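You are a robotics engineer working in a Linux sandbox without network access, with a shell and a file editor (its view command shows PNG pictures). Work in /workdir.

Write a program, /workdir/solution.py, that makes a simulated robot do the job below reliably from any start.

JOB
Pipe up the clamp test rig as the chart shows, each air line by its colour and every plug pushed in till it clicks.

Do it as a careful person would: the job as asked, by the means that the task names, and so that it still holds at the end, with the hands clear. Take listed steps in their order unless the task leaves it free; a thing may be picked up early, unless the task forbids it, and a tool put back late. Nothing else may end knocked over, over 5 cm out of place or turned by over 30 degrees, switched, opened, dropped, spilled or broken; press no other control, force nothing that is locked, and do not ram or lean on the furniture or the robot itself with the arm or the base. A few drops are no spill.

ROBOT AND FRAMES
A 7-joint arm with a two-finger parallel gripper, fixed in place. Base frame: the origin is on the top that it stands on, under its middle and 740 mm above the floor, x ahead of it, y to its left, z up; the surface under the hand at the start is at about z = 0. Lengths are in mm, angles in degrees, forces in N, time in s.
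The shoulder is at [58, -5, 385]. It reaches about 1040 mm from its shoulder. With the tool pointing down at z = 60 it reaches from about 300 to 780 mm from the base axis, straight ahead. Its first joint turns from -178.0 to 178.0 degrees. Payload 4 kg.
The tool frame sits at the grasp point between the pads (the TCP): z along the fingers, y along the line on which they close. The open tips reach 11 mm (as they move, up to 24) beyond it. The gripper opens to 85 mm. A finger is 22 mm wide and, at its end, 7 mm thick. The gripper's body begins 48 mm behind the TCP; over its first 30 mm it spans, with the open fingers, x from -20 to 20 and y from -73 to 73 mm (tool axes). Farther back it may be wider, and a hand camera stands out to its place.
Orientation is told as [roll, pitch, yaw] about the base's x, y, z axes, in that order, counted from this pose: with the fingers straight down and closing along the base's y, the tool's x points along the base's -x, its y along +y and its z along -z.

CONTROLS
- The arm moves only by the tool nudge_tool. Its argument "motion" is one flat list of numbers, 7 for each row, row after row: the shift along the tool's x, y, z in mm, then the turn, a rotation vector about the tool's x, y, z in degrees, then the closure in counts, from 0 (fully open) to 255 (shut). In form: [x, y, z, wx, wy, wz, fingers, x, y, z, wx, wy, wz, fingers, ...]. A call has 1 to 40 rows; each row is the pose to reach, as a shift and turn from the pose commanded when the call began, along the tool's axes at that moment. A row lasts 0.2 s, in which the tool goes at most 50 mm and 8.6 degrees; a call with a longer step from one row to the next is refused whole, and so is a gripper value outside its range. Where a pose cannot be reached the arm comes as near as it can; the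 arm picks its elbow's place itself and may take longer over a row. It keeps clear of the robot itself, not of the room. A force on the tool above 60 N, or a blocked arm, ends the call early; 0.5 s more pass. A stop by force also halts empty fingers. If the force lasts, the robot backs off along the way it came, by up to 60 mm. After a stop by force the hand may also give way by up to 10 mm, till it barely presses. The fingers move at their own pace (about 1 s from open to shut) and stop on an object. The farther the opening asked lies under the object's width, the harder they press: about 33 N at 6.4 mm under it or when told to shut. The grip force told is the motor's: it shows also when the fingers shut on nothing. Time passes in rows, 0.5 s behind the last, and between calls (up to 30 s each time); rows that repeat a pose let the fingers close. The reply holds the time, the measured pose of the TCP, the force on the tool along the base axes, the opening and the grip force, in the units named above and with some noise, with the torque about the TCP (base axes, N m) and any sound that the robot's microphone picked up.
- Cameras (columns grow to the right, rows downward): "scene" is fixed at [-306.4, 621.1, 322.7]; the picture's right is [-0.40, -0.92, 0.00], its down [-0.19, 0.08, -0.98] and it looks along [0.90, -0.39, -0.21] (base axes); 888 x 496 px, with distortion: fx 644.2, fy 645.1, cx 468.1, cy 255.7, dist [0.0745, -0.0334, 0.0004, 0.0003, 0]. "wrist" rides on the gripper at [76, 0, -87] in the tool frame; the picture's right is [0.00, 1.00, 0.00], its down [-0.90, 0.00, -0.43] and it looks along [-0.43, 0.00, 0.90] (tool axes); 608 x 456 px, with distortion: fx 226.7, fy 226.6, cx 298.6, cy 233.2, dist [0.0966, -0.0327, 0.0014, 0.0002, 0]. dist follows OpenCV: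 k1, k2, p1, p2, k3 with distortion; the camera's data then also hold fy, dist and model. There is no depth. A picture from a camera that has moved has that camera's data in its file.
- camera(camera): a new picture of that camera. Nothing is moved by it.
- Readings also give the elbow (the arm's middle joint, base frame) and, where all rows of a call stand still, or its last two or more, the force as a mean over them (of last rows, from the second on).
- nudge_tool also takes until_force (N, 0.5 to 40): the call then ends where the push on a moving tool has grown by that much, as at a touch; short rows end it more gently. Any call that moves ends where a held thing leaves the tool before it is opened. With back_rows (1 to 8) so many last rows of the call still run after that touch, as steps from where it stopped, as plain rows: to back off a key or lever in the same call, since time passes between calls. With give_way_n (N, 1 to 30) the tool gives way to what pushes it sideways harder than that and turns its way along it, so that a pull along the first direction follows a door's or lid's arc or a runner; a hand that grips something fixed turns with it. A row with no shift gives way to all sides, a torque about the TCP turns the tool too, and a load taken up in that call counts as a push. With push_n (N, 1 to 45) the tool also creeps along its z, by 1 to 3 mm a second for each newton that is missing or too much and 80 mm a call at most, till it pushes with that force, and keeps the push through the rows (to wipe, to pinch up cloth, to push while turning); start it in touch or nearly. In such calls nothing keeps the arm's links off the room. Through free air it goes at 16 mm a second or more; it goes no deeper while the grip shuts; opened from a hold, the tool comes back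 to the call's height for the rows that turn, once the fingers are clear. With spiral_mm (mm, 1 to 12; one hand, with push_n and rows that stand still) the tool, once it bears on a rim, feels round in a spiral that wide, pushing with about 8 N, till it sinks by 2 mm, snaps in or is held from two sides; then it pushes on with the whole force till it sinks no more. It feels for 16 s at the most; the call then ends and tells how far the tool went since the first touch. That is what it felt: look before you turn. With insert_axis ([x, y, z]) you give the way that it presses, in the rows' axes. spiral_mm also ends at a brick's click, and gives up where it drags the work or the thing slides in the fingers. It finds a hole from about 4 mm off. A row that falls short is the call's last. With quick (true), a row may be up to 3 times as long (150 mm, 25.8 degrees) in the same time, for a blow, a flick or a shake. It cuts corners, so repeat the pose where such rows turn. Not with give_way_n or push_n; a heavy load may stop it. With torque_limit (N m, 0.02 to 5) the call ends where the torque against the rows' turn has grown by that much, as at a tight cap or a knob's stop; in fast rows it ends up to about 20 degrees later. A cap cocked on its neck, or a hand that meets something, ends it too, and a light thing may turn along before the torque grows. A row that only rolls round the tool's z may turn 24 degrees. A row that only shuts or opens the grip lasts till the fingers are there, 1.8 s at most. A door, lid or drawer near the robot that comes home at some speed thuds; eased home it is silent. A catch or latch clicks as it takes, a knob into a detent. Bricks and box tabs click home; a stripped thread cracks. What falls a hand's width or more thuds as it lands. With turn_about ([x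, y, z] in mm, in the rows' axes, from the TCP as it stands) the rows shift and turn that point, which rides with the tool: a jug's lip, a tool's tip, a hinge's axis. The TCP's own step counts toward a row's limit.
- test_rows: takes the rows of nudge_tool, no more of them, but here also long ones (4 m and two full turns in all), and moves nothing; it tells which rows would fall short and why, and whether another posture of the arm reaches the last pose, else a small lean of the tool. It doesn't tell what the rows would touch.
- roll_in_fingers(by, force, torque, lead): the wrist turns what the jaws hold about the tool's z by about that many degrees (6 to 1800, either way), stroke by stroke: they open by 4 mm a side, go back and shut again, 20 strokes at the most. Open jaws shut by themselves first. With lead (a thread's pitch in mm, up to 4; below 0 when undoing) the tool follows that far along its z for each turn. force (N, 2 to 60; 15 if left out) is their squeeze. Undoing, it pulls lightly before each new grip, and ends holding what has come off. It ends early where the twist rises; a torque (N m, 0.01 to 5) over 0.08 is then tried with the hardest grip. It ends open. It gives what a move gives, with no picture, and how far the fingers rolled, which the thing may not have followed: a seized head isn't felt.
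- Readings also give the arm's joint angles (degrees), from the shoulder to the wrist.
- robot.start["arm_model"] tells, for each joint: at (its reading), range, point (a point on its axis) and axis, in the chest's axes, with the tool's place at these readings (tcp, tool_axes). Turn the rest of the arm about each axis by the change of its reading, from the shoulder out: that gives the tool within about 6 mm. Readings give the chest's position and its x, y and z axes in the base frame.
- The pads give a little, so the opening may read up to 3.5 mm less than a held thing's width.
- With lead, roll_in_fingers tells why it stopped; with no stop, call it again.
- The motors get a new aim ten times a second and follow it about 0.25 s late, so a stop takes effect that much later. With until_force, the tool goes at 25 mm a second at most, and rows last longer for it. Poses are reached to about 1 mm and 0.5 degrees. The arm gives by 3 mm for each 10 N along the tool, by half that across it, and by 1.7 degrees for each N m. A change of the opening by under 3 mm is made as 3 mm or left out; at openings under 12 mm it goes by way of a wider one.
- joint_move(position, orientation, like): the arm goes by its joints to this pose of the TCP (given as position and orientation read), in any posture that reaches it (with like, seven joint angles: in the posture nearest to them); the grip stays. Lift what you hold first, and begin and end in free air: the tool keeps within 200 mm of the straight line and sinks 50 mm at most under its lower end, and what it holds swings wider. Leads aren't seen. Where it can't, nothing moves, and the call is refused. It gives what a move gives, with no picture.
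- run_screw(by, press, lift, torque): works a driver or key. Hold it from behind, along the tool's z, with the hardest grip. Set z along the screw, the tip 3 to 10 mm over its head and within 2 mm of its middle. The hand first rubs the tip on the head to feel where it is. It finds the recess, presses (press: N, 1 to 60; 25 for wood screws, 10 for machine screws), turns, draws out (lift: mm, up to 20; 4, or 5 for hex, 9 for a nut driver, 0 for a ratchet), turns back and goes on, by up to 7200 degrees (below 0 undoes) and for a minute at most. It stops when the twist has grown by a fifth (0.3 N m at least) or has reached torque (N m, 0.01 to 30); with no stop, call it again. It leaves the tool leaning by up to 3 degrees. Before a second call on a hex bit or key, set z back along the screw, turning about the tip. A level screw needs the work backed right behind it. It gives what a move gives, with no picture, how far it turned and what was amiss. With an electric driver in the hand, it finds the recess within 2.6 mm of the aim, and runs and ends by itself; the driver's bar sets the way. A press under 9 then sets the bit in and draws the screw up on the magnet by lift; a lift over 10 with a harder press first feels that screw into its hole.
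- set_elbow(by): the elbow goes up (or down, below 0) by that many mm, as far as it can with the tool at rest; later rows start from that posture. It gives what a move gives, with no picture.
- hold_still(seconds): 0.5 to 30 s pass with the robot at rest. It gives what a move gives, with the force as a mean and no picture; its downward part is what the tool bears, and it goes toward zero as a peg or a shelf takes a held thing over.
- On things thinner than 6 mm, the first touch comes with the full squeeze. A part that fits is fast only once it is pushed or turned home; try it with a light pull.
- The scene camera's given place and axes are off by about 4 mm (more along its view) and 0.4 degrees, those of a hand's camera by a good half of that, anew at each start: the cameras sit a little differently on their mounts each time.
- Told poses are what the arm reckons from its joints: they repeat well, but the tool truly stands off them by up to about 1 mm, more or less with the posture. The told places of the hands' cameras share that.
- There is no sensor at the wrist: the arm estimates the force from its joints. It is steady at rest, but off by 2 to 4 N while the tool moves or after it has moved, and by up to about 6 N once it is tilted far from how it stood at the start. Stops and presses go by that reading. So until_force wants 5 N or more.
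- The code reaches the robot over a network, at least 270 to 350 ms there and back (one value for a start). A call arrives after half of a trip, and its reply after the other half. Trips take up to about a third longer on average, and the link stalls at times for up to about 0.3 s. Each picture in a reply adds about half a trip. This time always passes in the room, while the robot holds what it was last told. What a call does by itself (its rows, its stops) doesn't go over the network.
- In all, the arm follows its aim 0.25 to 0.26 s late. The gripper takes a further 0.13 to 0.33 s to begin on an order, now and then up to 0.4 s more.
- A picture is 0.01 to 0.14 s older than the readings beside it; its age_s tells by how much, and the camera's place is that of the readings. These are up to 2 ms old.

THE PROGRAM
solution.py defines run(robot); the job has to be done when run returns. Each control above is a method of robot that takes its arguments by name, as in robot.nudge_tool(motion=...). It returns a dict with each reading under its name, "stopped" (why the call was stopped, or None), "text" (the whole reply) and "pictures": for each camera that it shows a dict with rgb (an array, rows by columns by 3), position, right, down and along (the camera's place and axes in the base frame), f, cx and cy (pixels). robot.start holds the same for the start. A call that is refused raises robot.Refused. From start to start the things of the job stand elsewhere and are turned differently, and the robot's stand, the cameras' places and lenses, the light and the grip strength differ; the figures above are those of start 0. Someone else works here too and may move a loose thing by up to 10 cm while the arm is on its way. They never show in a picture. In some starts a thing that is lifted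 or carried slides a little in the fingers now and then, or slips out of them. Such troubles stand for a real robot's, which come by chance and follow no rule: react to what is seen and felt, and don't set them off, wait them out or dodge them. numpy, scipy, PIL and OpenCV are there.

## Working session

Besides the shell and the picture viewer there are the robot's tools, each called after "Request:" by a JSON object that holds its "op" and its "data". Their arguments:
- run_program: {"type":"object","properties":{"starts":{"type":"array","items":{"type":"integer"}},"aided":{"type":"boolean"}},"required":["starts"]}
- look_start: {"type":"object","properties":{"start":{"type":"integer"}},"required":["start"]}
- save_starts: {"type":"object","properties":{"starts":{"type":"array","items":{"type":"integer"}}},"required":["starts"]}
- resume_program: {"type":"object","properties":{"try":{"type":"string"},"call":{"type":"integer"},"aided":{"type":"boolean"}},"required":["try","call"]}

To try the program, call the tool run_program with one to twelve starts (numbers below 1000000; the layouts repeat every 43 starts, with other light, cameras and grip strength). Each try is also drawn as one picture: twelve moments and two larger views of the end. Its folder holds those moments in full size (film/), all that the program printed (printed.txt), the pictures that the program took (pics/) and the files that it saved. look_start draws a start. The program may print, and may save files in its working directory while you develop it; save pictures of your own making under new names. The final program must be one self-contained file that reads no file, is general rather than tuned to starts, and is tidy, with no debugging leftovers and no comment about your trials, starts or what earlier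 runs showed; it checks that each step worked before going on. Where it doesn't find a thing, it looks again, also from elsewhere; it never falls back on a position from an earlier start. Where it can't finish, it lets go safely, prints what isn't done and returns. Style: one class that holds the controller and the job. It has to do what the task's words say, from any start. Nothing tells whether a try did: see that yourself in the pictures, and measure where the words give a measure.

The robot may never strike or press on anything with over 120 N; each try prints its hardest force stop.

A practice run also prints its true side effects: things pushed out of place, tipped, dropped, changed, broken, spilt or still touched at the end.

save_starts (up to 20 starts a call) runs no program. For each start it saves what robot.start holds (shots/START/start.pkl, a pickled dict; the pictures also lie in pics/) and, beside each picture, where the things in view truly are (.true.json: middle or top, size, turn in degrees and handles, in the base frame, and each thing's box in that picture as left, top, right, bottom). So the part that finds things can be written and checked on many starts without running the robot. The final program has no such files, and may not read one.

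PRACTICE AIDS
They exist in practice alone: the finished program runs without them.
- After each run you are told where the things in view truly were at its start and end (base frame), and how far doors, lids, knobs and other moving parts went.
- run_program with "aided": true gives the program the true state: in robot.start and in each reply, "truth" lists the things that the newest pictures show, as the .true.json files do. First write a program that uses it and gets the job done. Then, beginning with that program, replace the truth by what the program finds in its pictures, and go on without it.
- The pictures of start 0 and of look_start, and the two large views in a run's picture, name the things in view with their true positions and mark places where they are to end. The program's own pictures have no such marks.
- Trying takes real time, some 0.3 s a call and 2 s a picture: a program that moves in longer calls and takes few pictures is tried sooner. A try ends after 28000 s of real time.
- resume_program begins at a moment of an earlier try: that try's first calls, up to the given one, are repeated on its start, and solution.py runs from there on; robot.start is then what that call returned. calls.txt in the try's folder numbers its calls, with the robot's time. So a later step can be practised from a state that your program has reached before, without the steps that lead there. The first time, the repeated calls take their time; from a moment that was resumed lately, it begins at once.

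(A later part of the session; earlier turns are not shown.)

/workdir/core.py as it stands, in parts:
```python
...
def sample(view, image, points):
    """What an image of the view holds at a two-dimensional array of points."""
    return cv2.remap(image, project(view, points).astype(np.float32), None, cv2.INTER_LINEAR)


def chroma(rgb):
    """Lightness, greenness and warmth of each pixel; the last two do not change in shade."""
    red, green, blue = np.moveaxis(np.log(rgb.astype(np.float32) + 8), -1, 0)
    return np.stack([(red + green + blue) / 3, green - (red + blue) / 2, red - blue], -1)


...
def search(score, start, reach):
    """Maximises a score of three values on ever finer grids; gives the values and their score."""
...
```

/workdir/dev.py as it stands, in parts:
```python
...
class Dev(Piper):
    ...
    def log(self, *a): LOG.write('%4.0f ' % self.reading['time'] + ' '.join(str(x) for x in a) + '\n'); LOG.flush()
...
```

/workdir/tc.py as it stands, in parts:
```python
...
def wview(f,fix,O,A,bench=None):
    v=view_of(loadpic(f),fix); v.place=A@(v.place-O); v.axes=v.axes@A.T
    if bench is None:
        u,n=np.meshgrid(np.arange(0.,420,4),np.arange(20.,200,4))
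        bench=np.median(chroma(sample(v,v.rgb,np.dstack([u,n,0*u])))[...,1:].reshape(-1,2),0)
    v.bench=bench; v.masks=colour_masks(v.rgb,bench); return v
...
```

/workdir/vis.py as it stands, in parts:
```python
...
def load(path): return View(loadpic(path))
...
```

```bash
cd /workdir && ls runs/010_start0 && cut -c1-230 runs/010_start0/log.txt
```

```text
calls.txt
film
film.png
log.txt
pics
printed.txt
sheet.png
solution.py
  26 RIG {'fix': [1.3064666205345492, 1.672425515954404, -4.89913512496442, -0.08956760497682872, 0.28087670920727204, -0.10942313213141479], 'O': [635.9320273654212, 199.13734394802907, 0.0], 'A': [[-0.999995583047006, 0.00297218
  26 PIPING {'blue': [0, 1], 'red': [2, 4], 'yellow': [3, 5]} shoulder (575 -201 385)
  29 SURVEY#0 b0 (-149 54 178) (206 39 357) | r0 (93 109 180) (450 106 359) | y0 (-102 199 176) (284 168 356)
  44    go (206.0 70.0 86.0 358.0 0.1 -17.0)  -> (205.8 70.2 86.4 358.0 0.1 -17.0) F (-0 -4 0) w 0.0  stopped in row 4: the held thing left the tool; the commanded pose is 
  44    MOVE FAILED (206 70 86 358 0 -17) -> (206 70 86 358 0 -17) (47 53 4 92 13 47 -52) stopped in row 4: the held thing left the tool; the commande
  44  TROUBLE stopped in row 4: the held thing left the tool; the commanded pose is now the measured one
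  53 SURVEY#1 b0 (-146 54 182) (210 60 0) | r0 (93 109 180) (450 106 360) | y0 (-102 198 176) (284 168 356)
  68  take blue (209 64 28 361 0 -10) behind 0 open 28 flip 0 ROUGH held (0.0 20.2) w 17.3 J (45 50 6 98 4 39 -45)
  68  lay (371 150) 360.0
  72    go (370.9 150.0 25.8 360.0 0.0 0.0) {'until_force': 10} -> (371.2 150.5 28.9 360.1 0.1 -0.1) F (-0 -3 2) w 17.3  stopped in row 4: the force on the tool changed by as much as was aske
  81 SURVEY#2 b0 (26 63 196) (371 151 8) | r7 (93 109 181) (450 106 360) | y0 (-102 198 176) (284 168 356)
  95  take yellow (283 169 25 356 0 0) behind 0 open 28 flip 0 square held (0.0 16.4) w 17.6 J (52 49 2 102 -2 29 -46)
  95  lay (642 200) 360.0
 109 SURVEY#3 b0 (26 62 197) (371 151 8) | r7 (93 109 180) (451 105 360) | y0 (255 194 181) (641 198 1)
 123  take red (450 107 25 360 0 0) behind 0 open 28 flip 0 square held (0.0 16.3) w 17.6 J (68 42 2 129 -6 9 -62)
 123  lay (567 95) 360.0
 135 SURVEY#4 b0 (84 59 191) (424 166 23) | r13 (211 105 176) (567 94 2) | y0 (255 193 181) (642 198 2)
 149  take blue (87 60 26 190 12 0) behind 0 open 28 flip 0 ROUGH held (0.0 18.9) w 17.6 J (27 52 -9 94 32 29 110)
 149  lay (76 100) 185.0
 160 SURVEY#5 b0 (76 100 187) (426 166 15) | r0 (211 105 177) (568 94 2) | y0 (255 193 182) (642 198 2)
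 172  take blue (74 100 25 187 0 0) behind 0 open 28 flip 0 square held (0.0 17.3) w 17.6 J (20 60 -21 75 24 49 126)
 172   in_hand (1.1 18.7 19.4) 0.88 true (-1.4 17.0 0.7) tilt 90 dh 1 w 17.6
 178   in_hand (-4.2 14.5 5.8) 0.94 true (-0.9 17.1 0.7) tilt 90 dh 1 w 17.6
 182    go (0.2 18.0 61.6 270.0 0.0 0.0) {'until_force': 9} -> (0.8 24.5 62.8 269.8 0.0 0.0) F (0 -5 1) w 17.6  stopped in row 7: the force on the tool changed by as much as was aske
 185    go (0.2 -2.0 61.6 270.0 0.0 0.0) {'until_force': 24} -> (0.6 18.2 62.8 269.8 0.0 -0.1) F (3 -4 2) w 17.6 snap stopped in row 7: the force on the tool changed by as much as was aske
 186    go (0.6 18.2 62.8 269.8 0.0 -0.1)  -> (0.5 18.3 62.6 270.0 0.3 0.2) F (3 -4 1) w 17.6  
 186  PUSH True
 194 SURVEY#6 b0 (-26 6 268) (274 178 4) | r0 (211 105 177) (568 94 2) | y0 (254 194 179) (641 198 1)
 204    go (233.1 175.6 24.6 369.0 0.0 0.0) {'until_force': 10} -> (232.5 177.0 39.5 369.1 0.1 -0.1) F (-1 -2 -0) w 14.9  stopped in row 4: the force on the tool changed by as much as was aske
 204  TROUBLE the fingers came down on something
 213 SURVEY#7 b0 (-26 6 267) (274 178 5) | r0 (211 105 177) (567 94 2) | y0 (254 194 179) (641 199 2)
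 228  take blue (216 171 25 376 0 0) behind 64 open 15 flip 0 ROUGH held (0.0 21.1) w 4.9 J (54 52 13 93 -18 37 -48)
 228  lay (261 149) 356.0
 239 SURVEY#8 b0 (-26 6 268) (259 151 350) | r0 (211 105 177) (568 94 2) | y0 (252 196 178) (639 198 1)
 254  take blue (258 152 25 350 0 0) behind 0 open 28 flip 0 square held (0.0 16.4) w 17.3 J (51 49 5 102 -8 30 -31)
 254   in_hand (-1.2 14.0 19.2) 0.84 true (0.1 16.2 -0.0) tilt 90 dh -0 w 17.3
 258   in_hand (-2.0 13.9 0.6) 0.91 true (1.7 16.7 -0.2) tilt 90 dh 1 w 17.6
 264    go (149.6 18.0 61.3 270.0 0.0 0.0) {'until_force': 9} -> (150.7 25.1 61.4 269.9 -0.4 -0.1) F (-1 -1 0) w 17.6  stopped in row 7: the force on the tool changed by as much as was aske
 266    go (149.6 -2.0 61.3 270.0 0.0 0.0) {'until_force': 24} -> (150.6 19.7 61.6 269.8 -0.6 0.2) F (1 -1 0) w 17.3 snap stopped in row 7: the force on the tool changed by as much as was aske
 267    go (150.6 19.7 61.6 269.8 -0.6 0.2)  -> (150.6 19.9 61.3 269.9 0.1 0.1) F (1 1 -1) w 17.3  
 267  PUSH True
 274 SURVEY#9 b0 (-26 5 269) (138 5 270) | r0 (211 105 177) (568 94 2) | y0 (251 196 178) (638 198 1)
 288  take red (209 105 25 176 0 0) behind 0 open 28 flip 0 square held (0.0 16.5) w 17.6 J (18 57 -36 98 48 43 103)
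 288   in_hand (-3.6 16.3 19.4) 0.91 true (-3.8 18.0 0.4) tilt 103 dh -21 w 17.6
 293   in_hand (-6.8 13.4 19.0) 0.94 true (-2.8 17.8 0.8) tilt 104 dh -23 w 17.6
 297    go (196.4 18.0 62.7 270.0 0.0 0.0) {'until_force': 9} -> (195.9 29.2 62.0 270.1 0.5 -0.1) F (1 -2 -2) w 17.6  stopped in row 7: the force on the tool changed by as much as was aske
 298    go (195.9 31.2 62.0 270.1 0.5 -0.1)  -> (194.8 31.3 62.0 270.1 0.5 -0.1) F (-0 -2 -0) w 17.6  
 307    go (195.9 31.2 62.0 270.1 0.5 -0.1) {'push_n': 25} -> (195.7 16.8 62.8 269.6 -9.0 0.2) F (-1 -1 1) w 17.6  stopped in row 3: it sank and bears again, or is held from two sides; 
 309    go (195.7 -2.0 62.8 269.6 -9.0 0.2) {'until_force': 24} -> (195.7 16.8 62.9 269.4 -9.3 0.1) F (-2 1 0) w 17.6  stopped in row 5: the force on the tool changed by as much as was aske
 310    go (195.7 16.8 62.9 269.4 -9.3 0.1)  -> (195.7 16.9 62.8 269.5 -9.0 0.3) F (-1 0 2) w 17.6  
 312    go (195.7 26.9 62.8 269.5 -9.0 0.3)  -> (195.4 17.4 62.4 270.0 -7.9 0.7) F (-3 -15 2) w 17.6  
 313    go (195.4 17.4 62.4 270.0 -7.9 0.7)  -> (195.3 17.6 62.3 270.2 -7.7 0.8) F (-1 -2 1) w 17.6  
 313  PUSH True
 320 SURVEY#10 b0 (-26 5 268) (138 6 271) | r0 (188 11 270) (464 149 351) | y0 (251 196 178) (638 199 1)
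 333  take red (464 150 25 351 0 0) behind 0 open 28 flip 0 square held (0.0 16.3) w 17.6 J (70 44 -3 121 8 17 -71)
 333   in_hand (-5.5 8.3 8.6) 0.89 true (-0.1 16.0 -0.6) tilt 90 dh 0 w 17.6
 338   in_hand (-1.5 13.3 11.0) 0.90 true (1.1 16.4 0.2) tilt 90 dh 0 w 17.3
 343    go (317.3 18.0 61.2 270.0 0.0 0.0) {'until_force': 9} -> (317.6 25.1 61.9 270.3 0.0 0.3) F (1 -0 -1) w 17.3  stopped in row 7: the force on the tool changed by as much as was aske
 345    go (317.3 -2.0 61.2 270.0 0.0 0.0) {'until_force': 24} -> (318.0 19.4 62.4 269.6 -1.4 -0.2) F (-0 -2 -1) w 17.6 snap stopped in row 7: the force on the tool changed by as much as was aske
 346    go (318.0 19.4 62.4 269.6 -1.4 -0.2)  -> (318.0 19.4 62.4 269.6 -1.4 -0.2) F (-0 -2 -1) w 17.6  
 346  PUSH True
 353 SURVEY#11 b0 (-26 6 269) (138 6 271) | r0 (188 11 271) (322 4 271) | y0 (252 196 178) (639 199 2)
 365  take yellow (251 197 25 178 0 0) behind 0 open 28 flip 0 square held (0.0 16.7) w 17.6 J (22 66 -52 92 61 55 86)
 365   in_hand (1.1 17.2 18.0) 0.88 true (-0.7 17.0 0.3) tilt 90 dh 1 w 17.6
 370   in_hand (-5.9 11.0 -0.7) 0.94 true (-0.6 17.0 -0.3) tilt 90 dh -0 w 17.6
 375    go (240.3 18.0 61.7 270.0 0.0 0.0) {'until_force': 9} -> (241.0 23.2 62.2 269.8 -0.4 0.0) F (-0 -0 -2) w 17.6  stopped in row 7: the force on the tool changed by as much as was aske
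 377    go (240.3 -2.0 61.7 270.0 0.0 0.0) {'until_force': 24} -> (241.1 17.6 62.7 269.3 -1.4 -0.1) F (0 -1 -0) w 17.6 snap stopped in row 7: the force on the tool changed by as much as was aske
 378    go (241.1 17.6 62.7 269.3 -1.4 -0.1)  -> (241.1 17.6 62.7 269.3 -1.4 -0.1) F (-0 -1 -0) w 17.6  
 378  PUSH True
 385 SURVEY#12 b0 (-25 6 268) (139 6 271) | r2 (188 12 271) (322 5 270) | y0 (238 6 270) (522 210 6)
 398  take yellow (522 210 25 366 0 0) behind 0 open 28 flip 0 square held (0.0 16.2) w 17.3 J (74 46 -12 113 22 23 -110)
 398   in_hand (-3.7 11.0 17.4) 0.88 true (0.3 16.7 -0.1) tilt 90 dh 0 w 17.3
 404   in_hand (-3.9 11.7 -0.4) 0.90 true (0.9 16.4 -0.8) tilt 90 dh 1 w 17.6
 408    go (413.5 18.0 61.2 270.0 0.0 0.0) {'until_force': 9} -> (414.3 24.0 61.8 270.0 -0.1 -0.0) F (-1 1 -1) w 17.6  stopped in row 7: the force on the tool changed by as much as was aske
 410    go (413.5 -2.0 61.2 270.0 0.0 0.0) {'until_force': 24} -> (414.4 18.3 61.7 269.8 -0.6 0.2) F (3 1 2) w 17.6 snap stopped in row 7: the force on the tool changed by as much as was aske
 411    go (414.4 18.3 61.7 269.8 -0.6 0.2)  -> (414.4 18.5 61.4 269.8 0.1 -0.0) F (3 -0 2) w 17.6  
 411  PUSH True
 418 SURVEY#13 b0 (-26 5 269) (139 6 271) | r3 (188 11 271) (322 5 270) | y0 (237 5 270) (427 6 272)
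 418 END {'blue': 2, 'red': 2, 'yellow': 2} mast 107 None
 418 TRUE blue [('(1.0 10.9 45.0)', -91, 91), ('(151.0 10.4 45.0)', 90, 91)]
 418 TRUE red [('(196.0 15.3 44.0)', -93, 92), ('(318.0 9.9 45.0)', 91, 89)]
 418 TRUE yellow [('(241.0 10.1 45.0)', -89, 89), ('(414.0 9.6 45.0)', 88, 91)]
```

View /workdir/runs/010_start0/sheet.png

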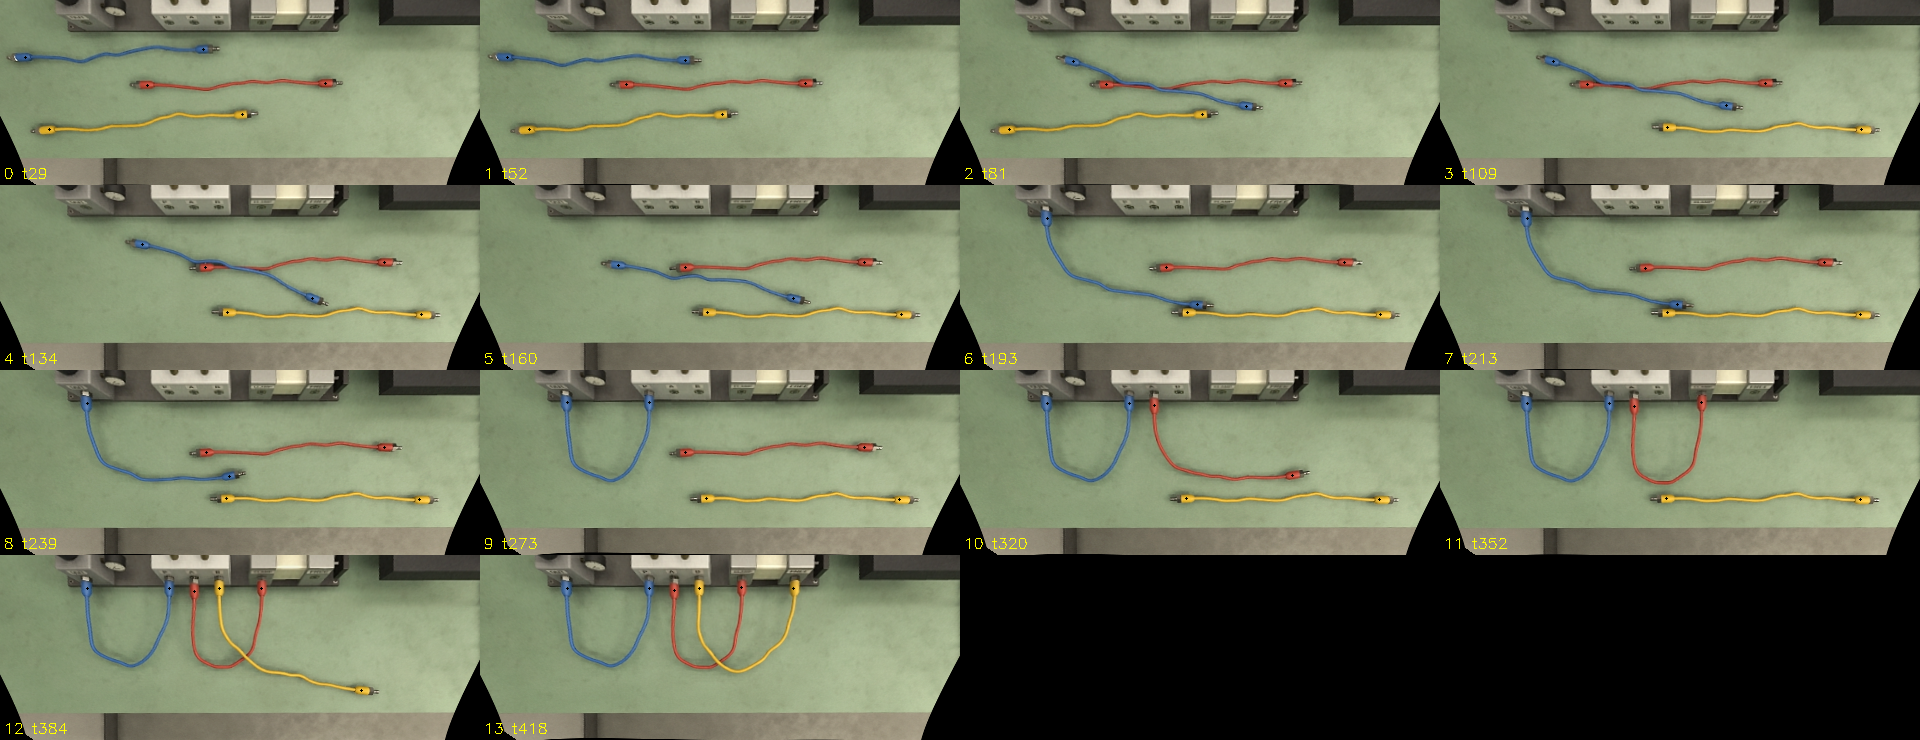

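```bash
cd /workdir && grep -h in_hand runs/010_start{2,7,13}/log.txt | awk '{print $1,$6,$8,$9,$10,$12,$14,$16}' | paste - - | cut -c1-200; cat > inhand.py <<'EOF'
import sys,glob,json,numpy as np,cv2,re
from PIL import Image
ims=[]
for d in sys.argv[1:]:
    ts=[float(l.split()[0]) for l in open(d+'/log.txt') if 'in_hand' in l]
    fs=sorted(glob.glob(d+'/pics/*wrist.json'))
    for f in fs:
        j=json.load(open(f))
        if j['position'][2]<175 and j['position'][2]>120:
            im=np.array(Image.open(f[:-5]+'.png').convert('RGB'))[130:310,235:365]
            im=cv2.resize(np.clip(im*1.5,0,255).astype(np.uint8),None,fx=2.2,fy=2.2,interpolation=cv2.INTER_CUBIC)
            cv2.putText(im,f.split('/')[-1][:3],(2,16),0,0.6,(255,255,0),2); ims.append(im)
ims+=[ims[0]*0]*(-len(ims)%7)
Image.fromarray(np.vstack([np.hstack(ims[i:i+7]) for i in range(0,len(ims),7)])).save('view/z.png')
EOF
python inhand.py runs/010_start0
```

```text
157 0.90 (-0.6 17.2 0.3) 90 0 17.6	161 0.92 (-0.2 17.0 -0.1) 93 8 17.2
194 0.93 (0.3 16.1 -0.5) 90 -0 16.8	198 0.94 (0.4 15.7 0.2) 91 1 15.2
227 0.89 (-0.5 17.4 0.3) 90 -0 17.6	232 0.89 (-0.3 17.0 0.3) 90 0 17.6
259 0.86 (-0.2 17.2 0.5) 90 0 17.2	264 0.92 (0.2 17.2 0.0) 90 1 17.6
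293 0.86 (-0.8 17.4 0.3) 90 -0 17.6	298 0.91 (-0.7 16.7 0.2) 91 1 17.6
326 0.88 (1.1 16.7 0.4) 90 -0 17.6	331 0.92 (1.7 15.3 -0.2) 91 2 16.8
159 0.80 (0.2 17.5 -0.5) 90 1 17.6	164 0.93 (0.7 18.8 0.8) 90 -1 17.6
257 0.86 (0.5 17.2 0.4) 90 -0 17.2	262 0.93 (0.4 16.1 0.4) 90 1 17.2
343 0.82 (-0.8 17.0 -0.2) 90 1 17.6	347 0.93 (-0.7 16.9 -0.2) 90 -1 17.2
428 0.90 (0.3 16.8 -0.4) 90 -0 17.6	432 0.93 (0.3 16.6 0.8) 90 0 17.2
510 0.83 (-0.4 16.8 0.2) 91 0 17.6	515 0.92 (0.3 17.0 0.0) 91 0 17.6
542 0.86 (1.7 15.8 -0.6) 90 0 17.2	548 0.87 (1.1 16.8 0.2) 91 0 17.2
119 0.93 (1.8 16.4 1.1) 92 -4 17.6	124 0.91 (2.7 16.3 -0.7) 92 -5 17.6
300 0.94 (1.0 16.3 0.1) 90 0 17.6	304 0.91 (1.3 17.3 -1.2) 90 0 17.6
333 0.84 (0.5 16.9 -0.3) 91 -1 17.6	337 0.93 (1.7 16.4 -0.6) 91 -0 17.6
410 0.95 (2.7 16.9 0.4) 90 -1 17.6	416 0.93 (1.4 16.1 -0.9) 90 1 17.6
446 0.85 (-1.0 17.5 0.5) 91 -0 17.6	450 0.92 (-0.1 17.8 -0.5) 91 -1 17.6
```

View /workdir/view/z.png

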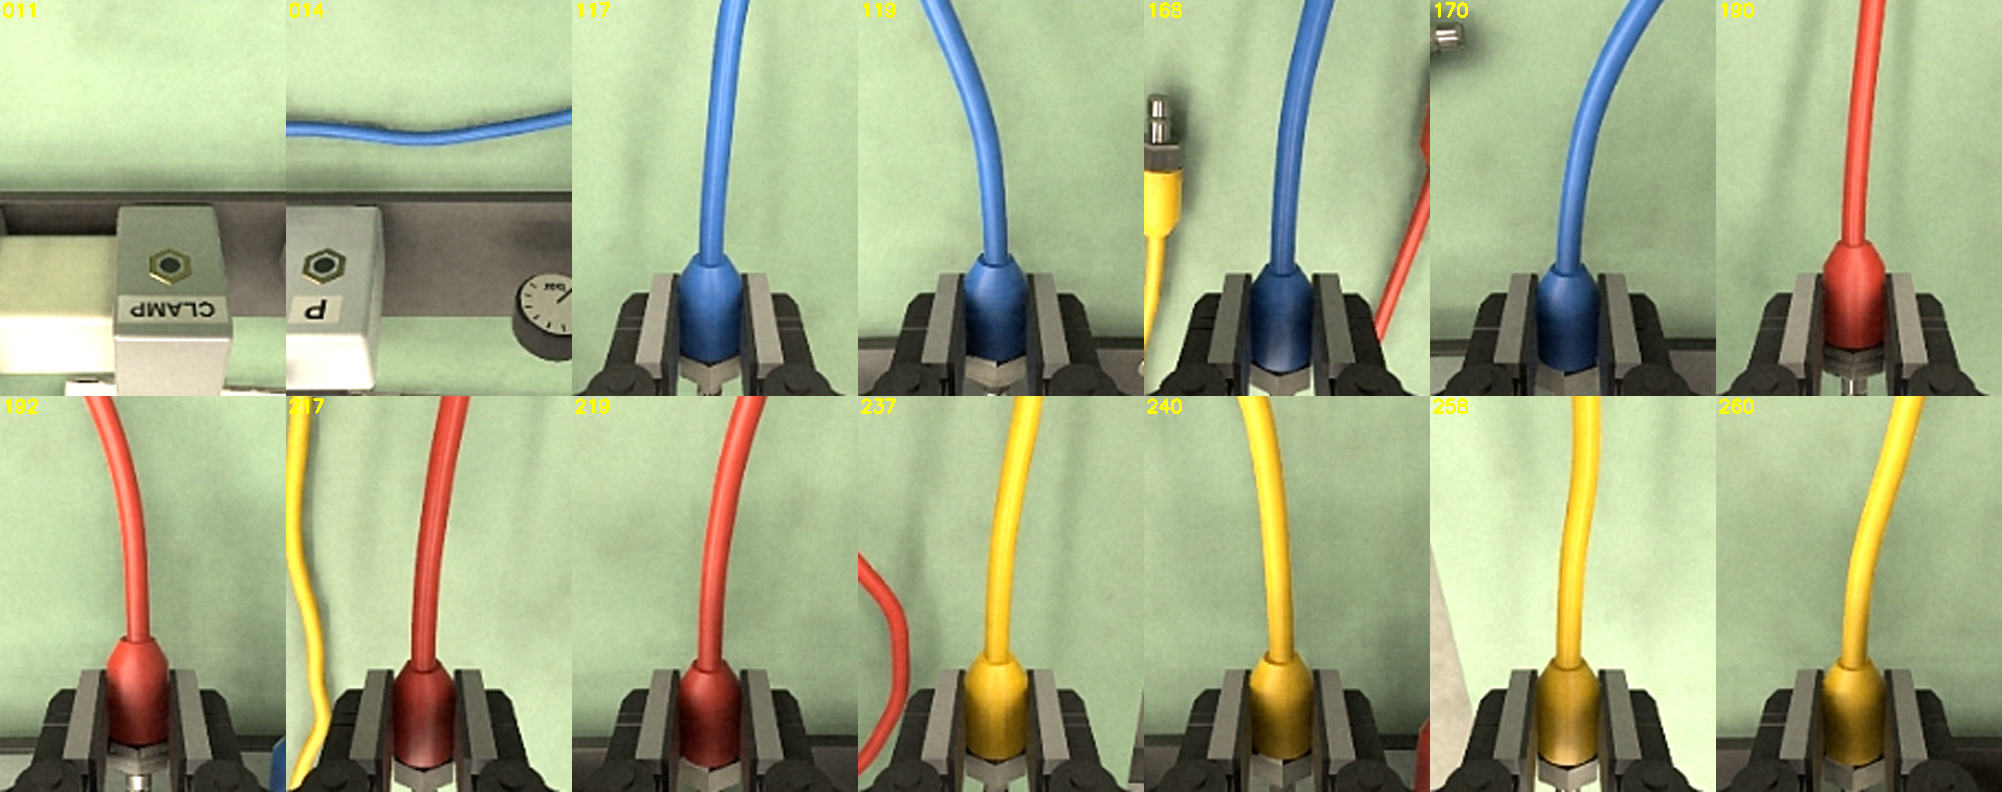

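```bash
cd /workdir && python - <<'EOF'
import numpy as np,cv2
from PIL import Image
ims=[]
for k in (117,119,168,170,190,192,217,219,258):
    im=np.array(Image.open(f'runs/010_start0/pics/{k}_wrist.png').convert('RGB'))[225:365,268:330]
    ims.append(cv2.resize(np.clip(im*1.7,0,255).astype(np.uint8),None,fx=3.4,fy=3.4,interpolation=cv2.INTER_CUBIC))
Image.fromarray(np.hstack(ims)).save('view/z.png')
EOF
grep -v "in_hand\|   go\|RIG" runs/010_start13/log.txt | cut -c1-170 | head -24; echo; grep -v "in_hand\|   go\|RIG\|SURVEY" runs/010_start7/log.txt | cut -c1-130; grep -h "END" runs/010*/log.txt
```

```text
  27 PIPING {'blue': [0, 1], 'red': [2, 4], 'yellow': [3, 5]} shoulder (593 -205 385)
  30 SURVEY#0 b2 (-71 57 182) (281 17 348) | r0 (94 23 200) (444 82 359) | y0 (79 123 187) (462 169 7)
  44  take red (445 82 25 359 0 0) behind 0 open 28 flip 0 square held (0.0 16.5) w 17.6 J (23 42 7 131 -30 9 -32)
  44  lay (565 80) 360.0
  56 SURVEY#1 b4 (-70 57 182) (281 17 348) | r0 (215 15 197) (563 79 1) | y0 (78 123 187) (462 168 7)
  70  take yellow (463 169 25 367 0 0) behind 0 open 28 flip 0 square held (0.0 16.4) w 17.6 J (41 46 21 118 -40 24 -40)
  70  lay (642 200) 360.0
  83 SURVEY#2 b4 (-70 57 182) (282 18 349) | r0 (214 15 196) (563 80 1) | y0 (257 157 191) (641 199 1)
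  95  take blue (114 51 25 348 0 0) behind 160 open 15 flip 0 ROUGH held (0.0 21.1) w 5.6 J (1 58 32 87 -38 47 13)
  95  lay (369 110) 360.0
 107 SURVEY#3 b3 (23 102 186) (359 36 330) | r0 (295 39 191) (647 96 9) | y0 (257 157 191) (641 199 2)
 119  take blue (22 102 25 187 0 0) behind 0 open 28 flip 0 square held (0.0 17.0) w 17.6 J (-16 66 3 57 -3 57 147)
 132  PUSH True
 140 SURVEY#4 b4 (-27 6 269) (291 76 349) | r0 (224 83 184) (581 91 358) | y0 (257 157 191) (641 199 2)
 153  take blue (219 110 25 334 0 0) behind 88 open 15 flip 0 ROUGH held (0.0 21.1) w 5.2 J (11 52 26 99 -35 37 16)
 153  lay (225 199) 380.0
 167 SURVEY#5 b0 (-27 6 272) (117 280 14) | r0 (207 104 175) (564 92 358) | y0 (257 157 191) (640 199 2)
 173  TROUBLE the blue line has moved
 180 SURVEY#6 b0 (-27 6 271) (117 280 14) | r0 (207 104 175) (565 92 359) | y0 (257 157 190) (641 199 1)
 186  TROUBLE the blue line has moved
 193 SURVEY#7 b0 (-27 6 271) (117 280 14) | r0 (207 104 175) (565 91 359) | y0 (258 157 191) (641 199 1)
 198  TROUBLE the blue line has moved
 206 SURVEY#8 b0 (-27 6 271) (117 280 14) | r0 (207 104 175) (564 92 359) | y0 (257 157 191) (640 199 1)
 211  TROUBLE the blue line has moved

  28 PIPING {'blue': [0, 1], 'red': [2, 4], 'yellow': [3, 5]} shoulder (543 -157 385)
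  48  take blue (324 53 29 357 0 -17) behind 0 open 22 flip 0 ROUGH held (0.0 21.8) w 16.0 J (13 45 4 119 15 31 -67)
  48  lay (370 110) 360.0
  74  take yellow (243 121 25 374 0 0) behind 0 open 22 flip 0 ROUGH held (0.0 16.6) w 17.6 J (-5 45 -4 114 7 21 -63)
  74  lay (641 200) 360.0
 104  take red (453 59 28 346 0 -10) behind 0 open 28 flip 0 ROUGH held (0.0 20.2) w 17.2 J (31 41 2 137 20 11 -80)
 104  lay (566 115) 360.0
 132  take blue (96 50 28 188 0 10) behind 0 open 28 flip 0 ROUGH held (0.0 20.2) w 16.8 J (-29 58 -28 87 40 54 110)
 132  lay (94 100) 185.0
 159  take blue (91 99 25 174 0 0) behind 0 open 28 flip 0 square held (0.0 17.4) w 17.6 J (-35 58 -34 91 42 44 124)
 172  PUSH True
 189  TROUBLE the fingers came down on something
 209  TROUBLE the fingers came down on something
 231  take blue (191 126 25 360 0 0) behind 100 open 15 flip 0 ROUGH held (0.0 21.1) w 5.2 J (-5 47 2 106 -2 26 -37)
 231  lay (241 212) 380.0
 257  take blue (238 213 25 365 0 0) behind 0 open 28 flip 0 square held (0.0 16.5) w 17.2 J (7 49 4 100 -6 31 -49)
 270  PUSH True
 292  take red (480 91 26 355 12 0) behind 0 open 28 flip 0 ROUGH held (0.0 18.9) w 17.6 J (6 44 -16 137 9 6 -68)
 292  lay (566 115) 360.0
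 318  take red (239 130 25 179 0 0) behind 34 open 15 flip 0 ROUGH held (0.0 21.1) w 4.8 J (-14 47 -17 112 30 25 110)
 318  lay (217 100) 185.0
 343  take red (222 99 25 183 0 0) behind 0 open 28 flip 0 square held (0.0 16.6) w 17.6 J (-18 47 -16 113 29 24 112)
 356  PUSH True
 376  take red (475 145 25 357 0 0) behind 0 open 22 flip 0 ROUGH held (0.0 16.6) w 17.2 J (36 40 5 132 -21 8 -53)
 376  lay (422 200) 380.0
 403  take red (424 202 25 377 0 0) behind 0 open 22 flip 0 ROUGH held (0.0 16.6) w 17.6 J (35 43 12 121 -26 19 -63)
 403  lay (461 140) 352.0
 428  take red (461 140 25 350 0 0) behind 0 open 28 flip 0 square held (0.0 16.5) w 17.6 J (30 41 2 134 -15 5 -48)
 440  PUSH True
 459  take yellow (604 205 25 364 0 0) behind 0 open 28 flip 0 square held (0.0 16.6) w 17.6 J (57 43 4 123 -10 15 -94)
 459  lay (641 120) 360.0
 484  take yellow (316 145 25 185 0 0) behind 70 open 15 flip 0 ROUGH held (0.0 21.1) w 4.4 J (-17 50 -35 120 61 30 65)
 484  lay (271 200) 185.0
 510  take yellow (276 205 25 179 0 0) behind 0 open 28 flip 0 square held (0.0 16.4) w 17.6 J (-17 56 -40 105 55 41 80)
 522  PUSH True
 542  take yellow (531 167 25 354 0 0) behind 0 open 28 flip 0 square held (0.0 16.3) w 17.2 J (40 42 -4 129 14 10 -95)
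 556  PUSH True
 562 END {'blue': 2, 'red': 2, 'yellow': 2} mast 172 None
 562 TRUE blue [('(0.9 10.4 45.0)', 90, 90), ('(150.8 10.6 45.0)', 90, 89)]
 562 TRUE red [('(196.1 10.6 45.0)', -91, 91), ('(317.7 10.7 45.0)', 89, 90)]
 562 TRUE yellow [('(240.6 11.4 45.0)', 92, 91), ('(413.8 10.8 45.0)', 90, 89)]
 418 END {'blue': 2, 'red': 2, 'yellow': 2} mast 107 None
 465 END {'blue': 1, 'red': 2, 'yellow': 2} mast 161 None
 347 END {'blue': 2, 'red': 2, 'yellow': 2} mast 198 None
 562 END {'blue': 2, 'red': 2, 'yellow': 2} mast 172 None
```

View /workdir/view/z.png

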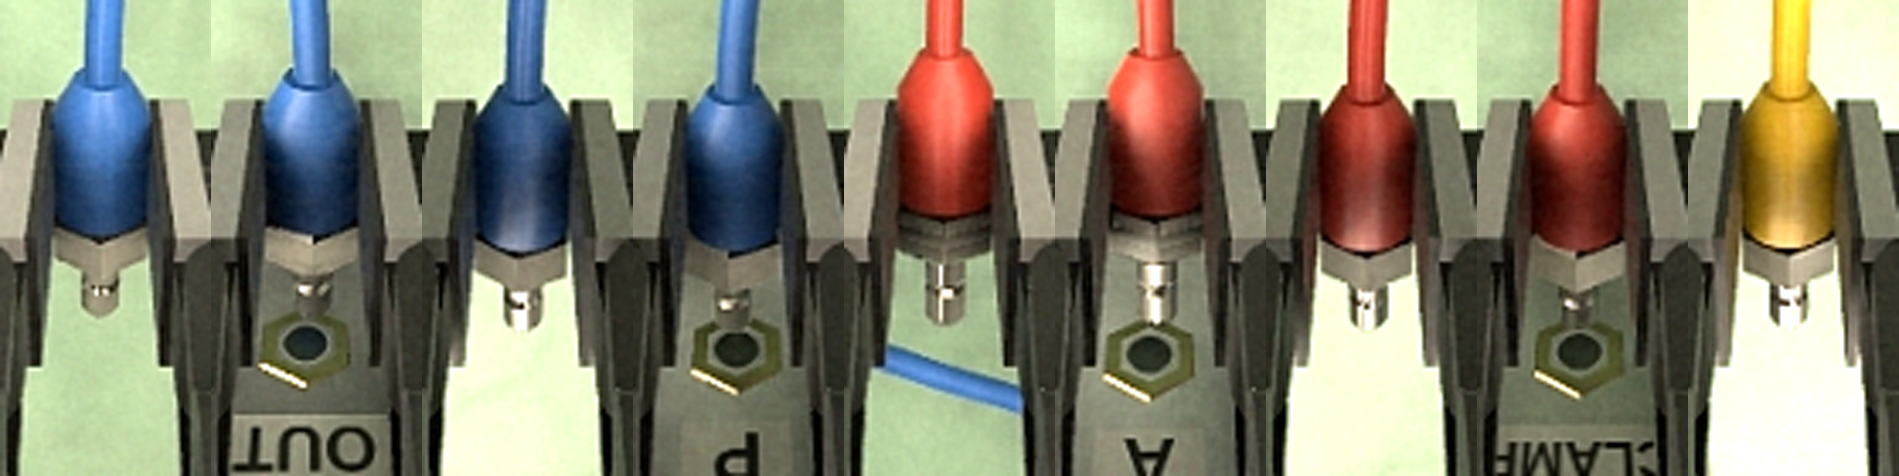

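View /workdir/runs/010_start7/sheet.png

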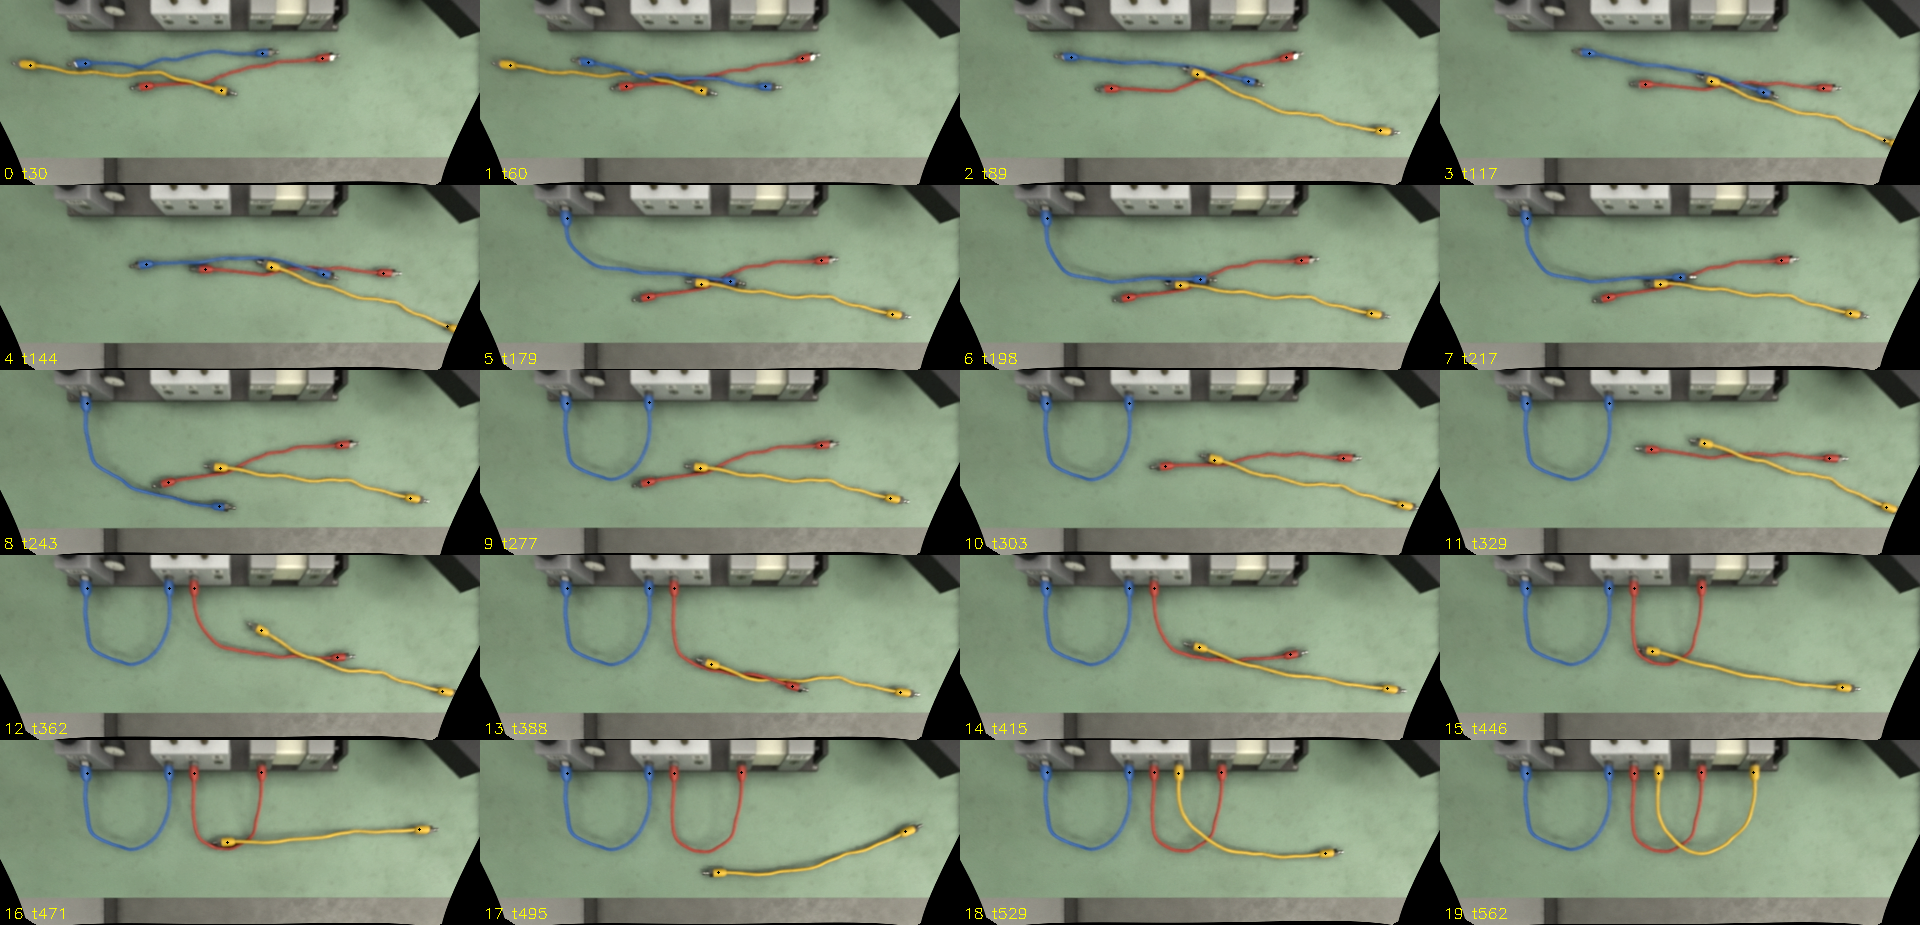

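```bash
cd /workdir && cat > ih.py <<'EOF'
import sys,glob,json,re,numpy as np,cv2
from tc import *
def runinfo(d):
    L=open(d+'/log.txt').read(); r=eval(re.search(r'RIG (.*)',L).group(1)); return L,[np.array(r[k]) for k in ('fix','O','A','bench')]
if __name__=='__main__':
  for d in sys.argv[1:]:
    L,(fix,O,A,bench)=runinfo(d)
    recs=[]; 
    for l in L.splitlines():
        if ' take ' in l: col=l.split()[2]; h=float(re.search(r'held \(\S+ (\S+)\)',l).group(1))
        if 'in_hand' in l: recs.append((col,h,re.search(r'true (.*) dh',l).group(1)))
    fs=[f for f in sorted(glob.glob(d+'/pics/*wrist.json'))[6:] if 120<json.load(open(f))['position'][2]<175]
    for k,(f,(col,h,tr)) in enumerate(zip(fs,recs)):
        v=wview(f[:-5]+'.png',fix,O,A,bench); v0=wview(f[:-5]+'.png',fix*0,O,A,bench)
        M=np.array([[0,1,0],[-0.9026,0,-0.4305],[-0.4305,0,0.9026]]); T=M.T@v0.axes
        tcp=v0.place-np.array([76,0,-87])@T; ahead,down=-T[0],T[2]
        t,y=np.meshgrid(np.arange(-35.,50,0.25),np.arange(-6.,6.1,1))
        P=tcp+h*down+t[...,None]*ahead+y[...,None]*np.cross(ahead,down)
        sl=sample(v,v.masks[col],P).mean(0); tail=t[0,np.argmax(sl>0.8)]; front=t[0,len(sl)-1-np.argmax((sl>0.5)[::-1]&(t[0,::-1]<28))]
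        g=(chroma(sample(v,v.rgb,P[5:8]).mean(0))[:,1]-bench[0])
        gs=cv2.blur(g[None],(5,1))[0]
        tip=t[0,len(gs)-1-np.argmax(gs[::-1]<-0.09)]
        print(d[-7:],col[0],'tail %.1f front %.1f'%(tail,front),'tip %.1f'%tip if k%2==0 else '',tr, np.round(gs[[228,244,260,276,292,308,324]],2) if k%2==0 else '',end='\n' if k%2 else ' || ')
EOF
python ih.py runs/010_start*
```

```text
_start0 b tail -15.0 front 15.2 tip 32.5 (-1.4 17.0 0.7) tilt 90 [-0.1  -0.1  -0.11 -0.05  0.02  0.03  0.03] || _start0 b tail -14.8 front 15.0  (-0.9 17.1 0.7) tilt 90 
_start0 b tail -12.2 front 17.2 tip 37.2 (0.1 16.2 -0.0) tilt 90 [-0.11 -0.11 -0.13 -0.14 -0.06 -0.02 -0.01] || _start0 b tail -12.5 front 18.0  (1.7 16.7 -0.2) tilt 90 
_start0 r tail -19.0 front 11.5 tip 49.8 (-3.8 18.0 0.4) tilt 103 [-0.1  -0.12 -0.11 -0.11  0.01  0.03 -0.04] || _start0 r tail -19.0 front 11.5  (-2.8 17.8 0.8) tilt 104 
_start0 r tail -12.5 front 17.8 tip 36.8 (-0.1 16.0 -0.6) tilt 90 [-0.12 -0.12 -0.13 -0.13 -0.04 -0.01 -0.02] || _start0 r tail -12.5 front 18.0  (1.1 16.4 0.2) tilt 90 
_start0 y tail -14.8 front 16.0 tip 33.0 (-0.7 17.0 0.3) tilt 90 [-0.1  -0.1  -0.12 -0.07  0.02  0.02  0.02] || _start0 y tail -14.5 front 15.5  (-0.6 17.0 -0.3) tilt 90 
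_start0 y tail -13.0 front 16.2 tip 36.2 (0.3 16.7 -0.1) tilt 90 [-0.11 -0.11 -0.12 -0.13 -0.04 -0.02 -0.02] || _start0 y tail -13.2 front 16.8  (0.9 16.4 -0.8) tilt 90 
start13 b tail -12.8 front 18.8 tip 38.2 (1.8 16.4 1.1) tilt 92 [-0.11 -0.11 -0.12 -0.11 -0.11 -0.01  0.  ] || start13 b tail -12.5 front 18.0  (2.7 16.3 -0.7) tilt 92 
start13 r tail -13.5 front 17.2 tip 34.8 (1.0 16.3 0.1) tilt 90 [-0.11 -0.11 -0.13 -0.11  0.    0.    0.01] || start13 r tail -13.5 front 17.0  (1.3 17.3 -1.2) tilt 90 
start13 r tail -12.2 front 17.2 tip 37.2 (0.5 16.9 -0.3) tilt 91 [-0.13 -0.13 -0.14 -0.13 -0.07 -0.02 -0.01] || start13 r tail -12.5 front 17.8  (1.7 16.4 -0.6) tilt 91 
start13 y tail -12.8 front 18.0 tip 36.0 (2.7 16.9 0.4) tilt 90 [-0.12 -0.12 -0.12 -0.12 -0.02  0.01  0.02] || start13 y tail -12.5 front 17.8  (1.4 16.1 -0.9) tilt 90 
start13 y tail -13.5 front 15.5 tip 36.2 (-1.0 17.5 0.5) tilt 91 [-0.13 -0.14 -0.12 -0.13 -0.03 -0.02 -0.02] || start13 y tail -13.8 front 16.2  (-0.1 17.8 -0.5) tilt 91 
_start2 y tail -13.8 front 15.0 tip 34.8 (-0.6 17.2 0.3) tilt 90 [-0.11 -0.13 -0.13 -0.12 -0.   -0.01 -0.01] || _start2 y tail -14.0 front 16.8  (-0.2 17.0 -0.1) tilt 93 
_start2 y tail -13.2 front 17.0 tip 35.5 (0.3 16.1 -0.5) tilt 90 [-0.12 -0.11 -0.11 -0.1  -0.01  0.01  0.01] || _start2 y tail -12.8 front 17.0  (0.4 15.7 0.2) tilt 91 
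_start2 r tail -13.5 front 15.5 tip 35.0 (-0.5 17.4 0.3) tilt 90 [-0.13 -0.13 -0.12 -0.11 -0.01 -0.01  0.01] || _start2 r tail -14.0 front 15.8  (-0.3 17.0 0.3) tilt 90 
_start2 r tail -13.8 front 17.2 tip 34.2 (-0.2 17.2 0.5) tilt 90 [-0.11 -0.1  -0.12 -0.11 -0.    0.02  0.03] || _start2 r tail -13.8 front 16.2  (0.2 17.2 0.0) tilt 90 
_start2 b tail -13.5 front 14.8 tip 35.0 (-0.8 17.4 0.3) tilt 90 [-0.1  -0.12 -0.13 -0.11 -0.01 -0.01 -0.01] || _start2 b tail -14.5 front 15.0  (-0.7 16.7 0.2) tilt 91 
_start2 b tail -12.5 front 18.2 tip 35.8 (1.1 16.7 0.4) tilt 90 [-0.12 -0.12 -0.11 -0.11 -0.05  0.01  0.01] || _start2 b tail -12.0 front 18.0  (1.7 15.3 -0.2) tilt 91 
_start7 b tail -13.5 front 16.5 tip 34.8 (0.2 17.5 -0.5) tilt 90 [-0.11 -0.12 -0.12 -0.11 -0.    0.02  0.01] || _start7 b tail -13.5 front 15.8  (0.7 18.8 0.8) tilt 90 
_start7 b tail -12.0 front 16.5 tip 36.8 (0.5 17.2 0.4) tilt 90 [-0.12 -0.12 -0.13 -0.13 -0.05 -0.01 -0.01] || _start7 b tail -13.0 front 17.0  (0.4 16.1 0.4) tilt 90 
_start7 r tail -14.2 front 16.2 tip 49.8 (-0.8 17.0 -0.2) tilt 90 [-0.11 -0.11 -0.12 -0.09  0.01  0.01 -0.09] || _start7 r tail -14.0 front 15.8  (-0.7 16.9 -0.2) tilt 90 
_start7 r tail -12.2 front 17.0 tip 36.8 (0.3 16.8 -0.4) tilt 90 [-0.12 -0.12 -0.13 -0.13 -0.05 -0.01 -0.01] || _start7 r tail -12.8 front 17.5  (0.3 16.6 0.8) tilt 90 
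_start7 y tail -14.2 front 16.0 tip 34.0 (-0.4 16.8 0.2) tilt 91 [-0.12 -0.11 -0.12 -0.1   0.01  0.01  0.01] || _start7 y tail -14.0 front 15.5  (0.3 17.0 0.0) tilt 91 
_start7 y tail -11.5 front 17.2 tip 37.5 (1.7 15.8 -0.6) tilt 90 [-0.12 -0.12 -0.13 -0.14 -0.08 -0.02 -0.01] || _start7 y tail -12.0 front 17.0  (1.1 16.8 0.2) tilt 91 
```

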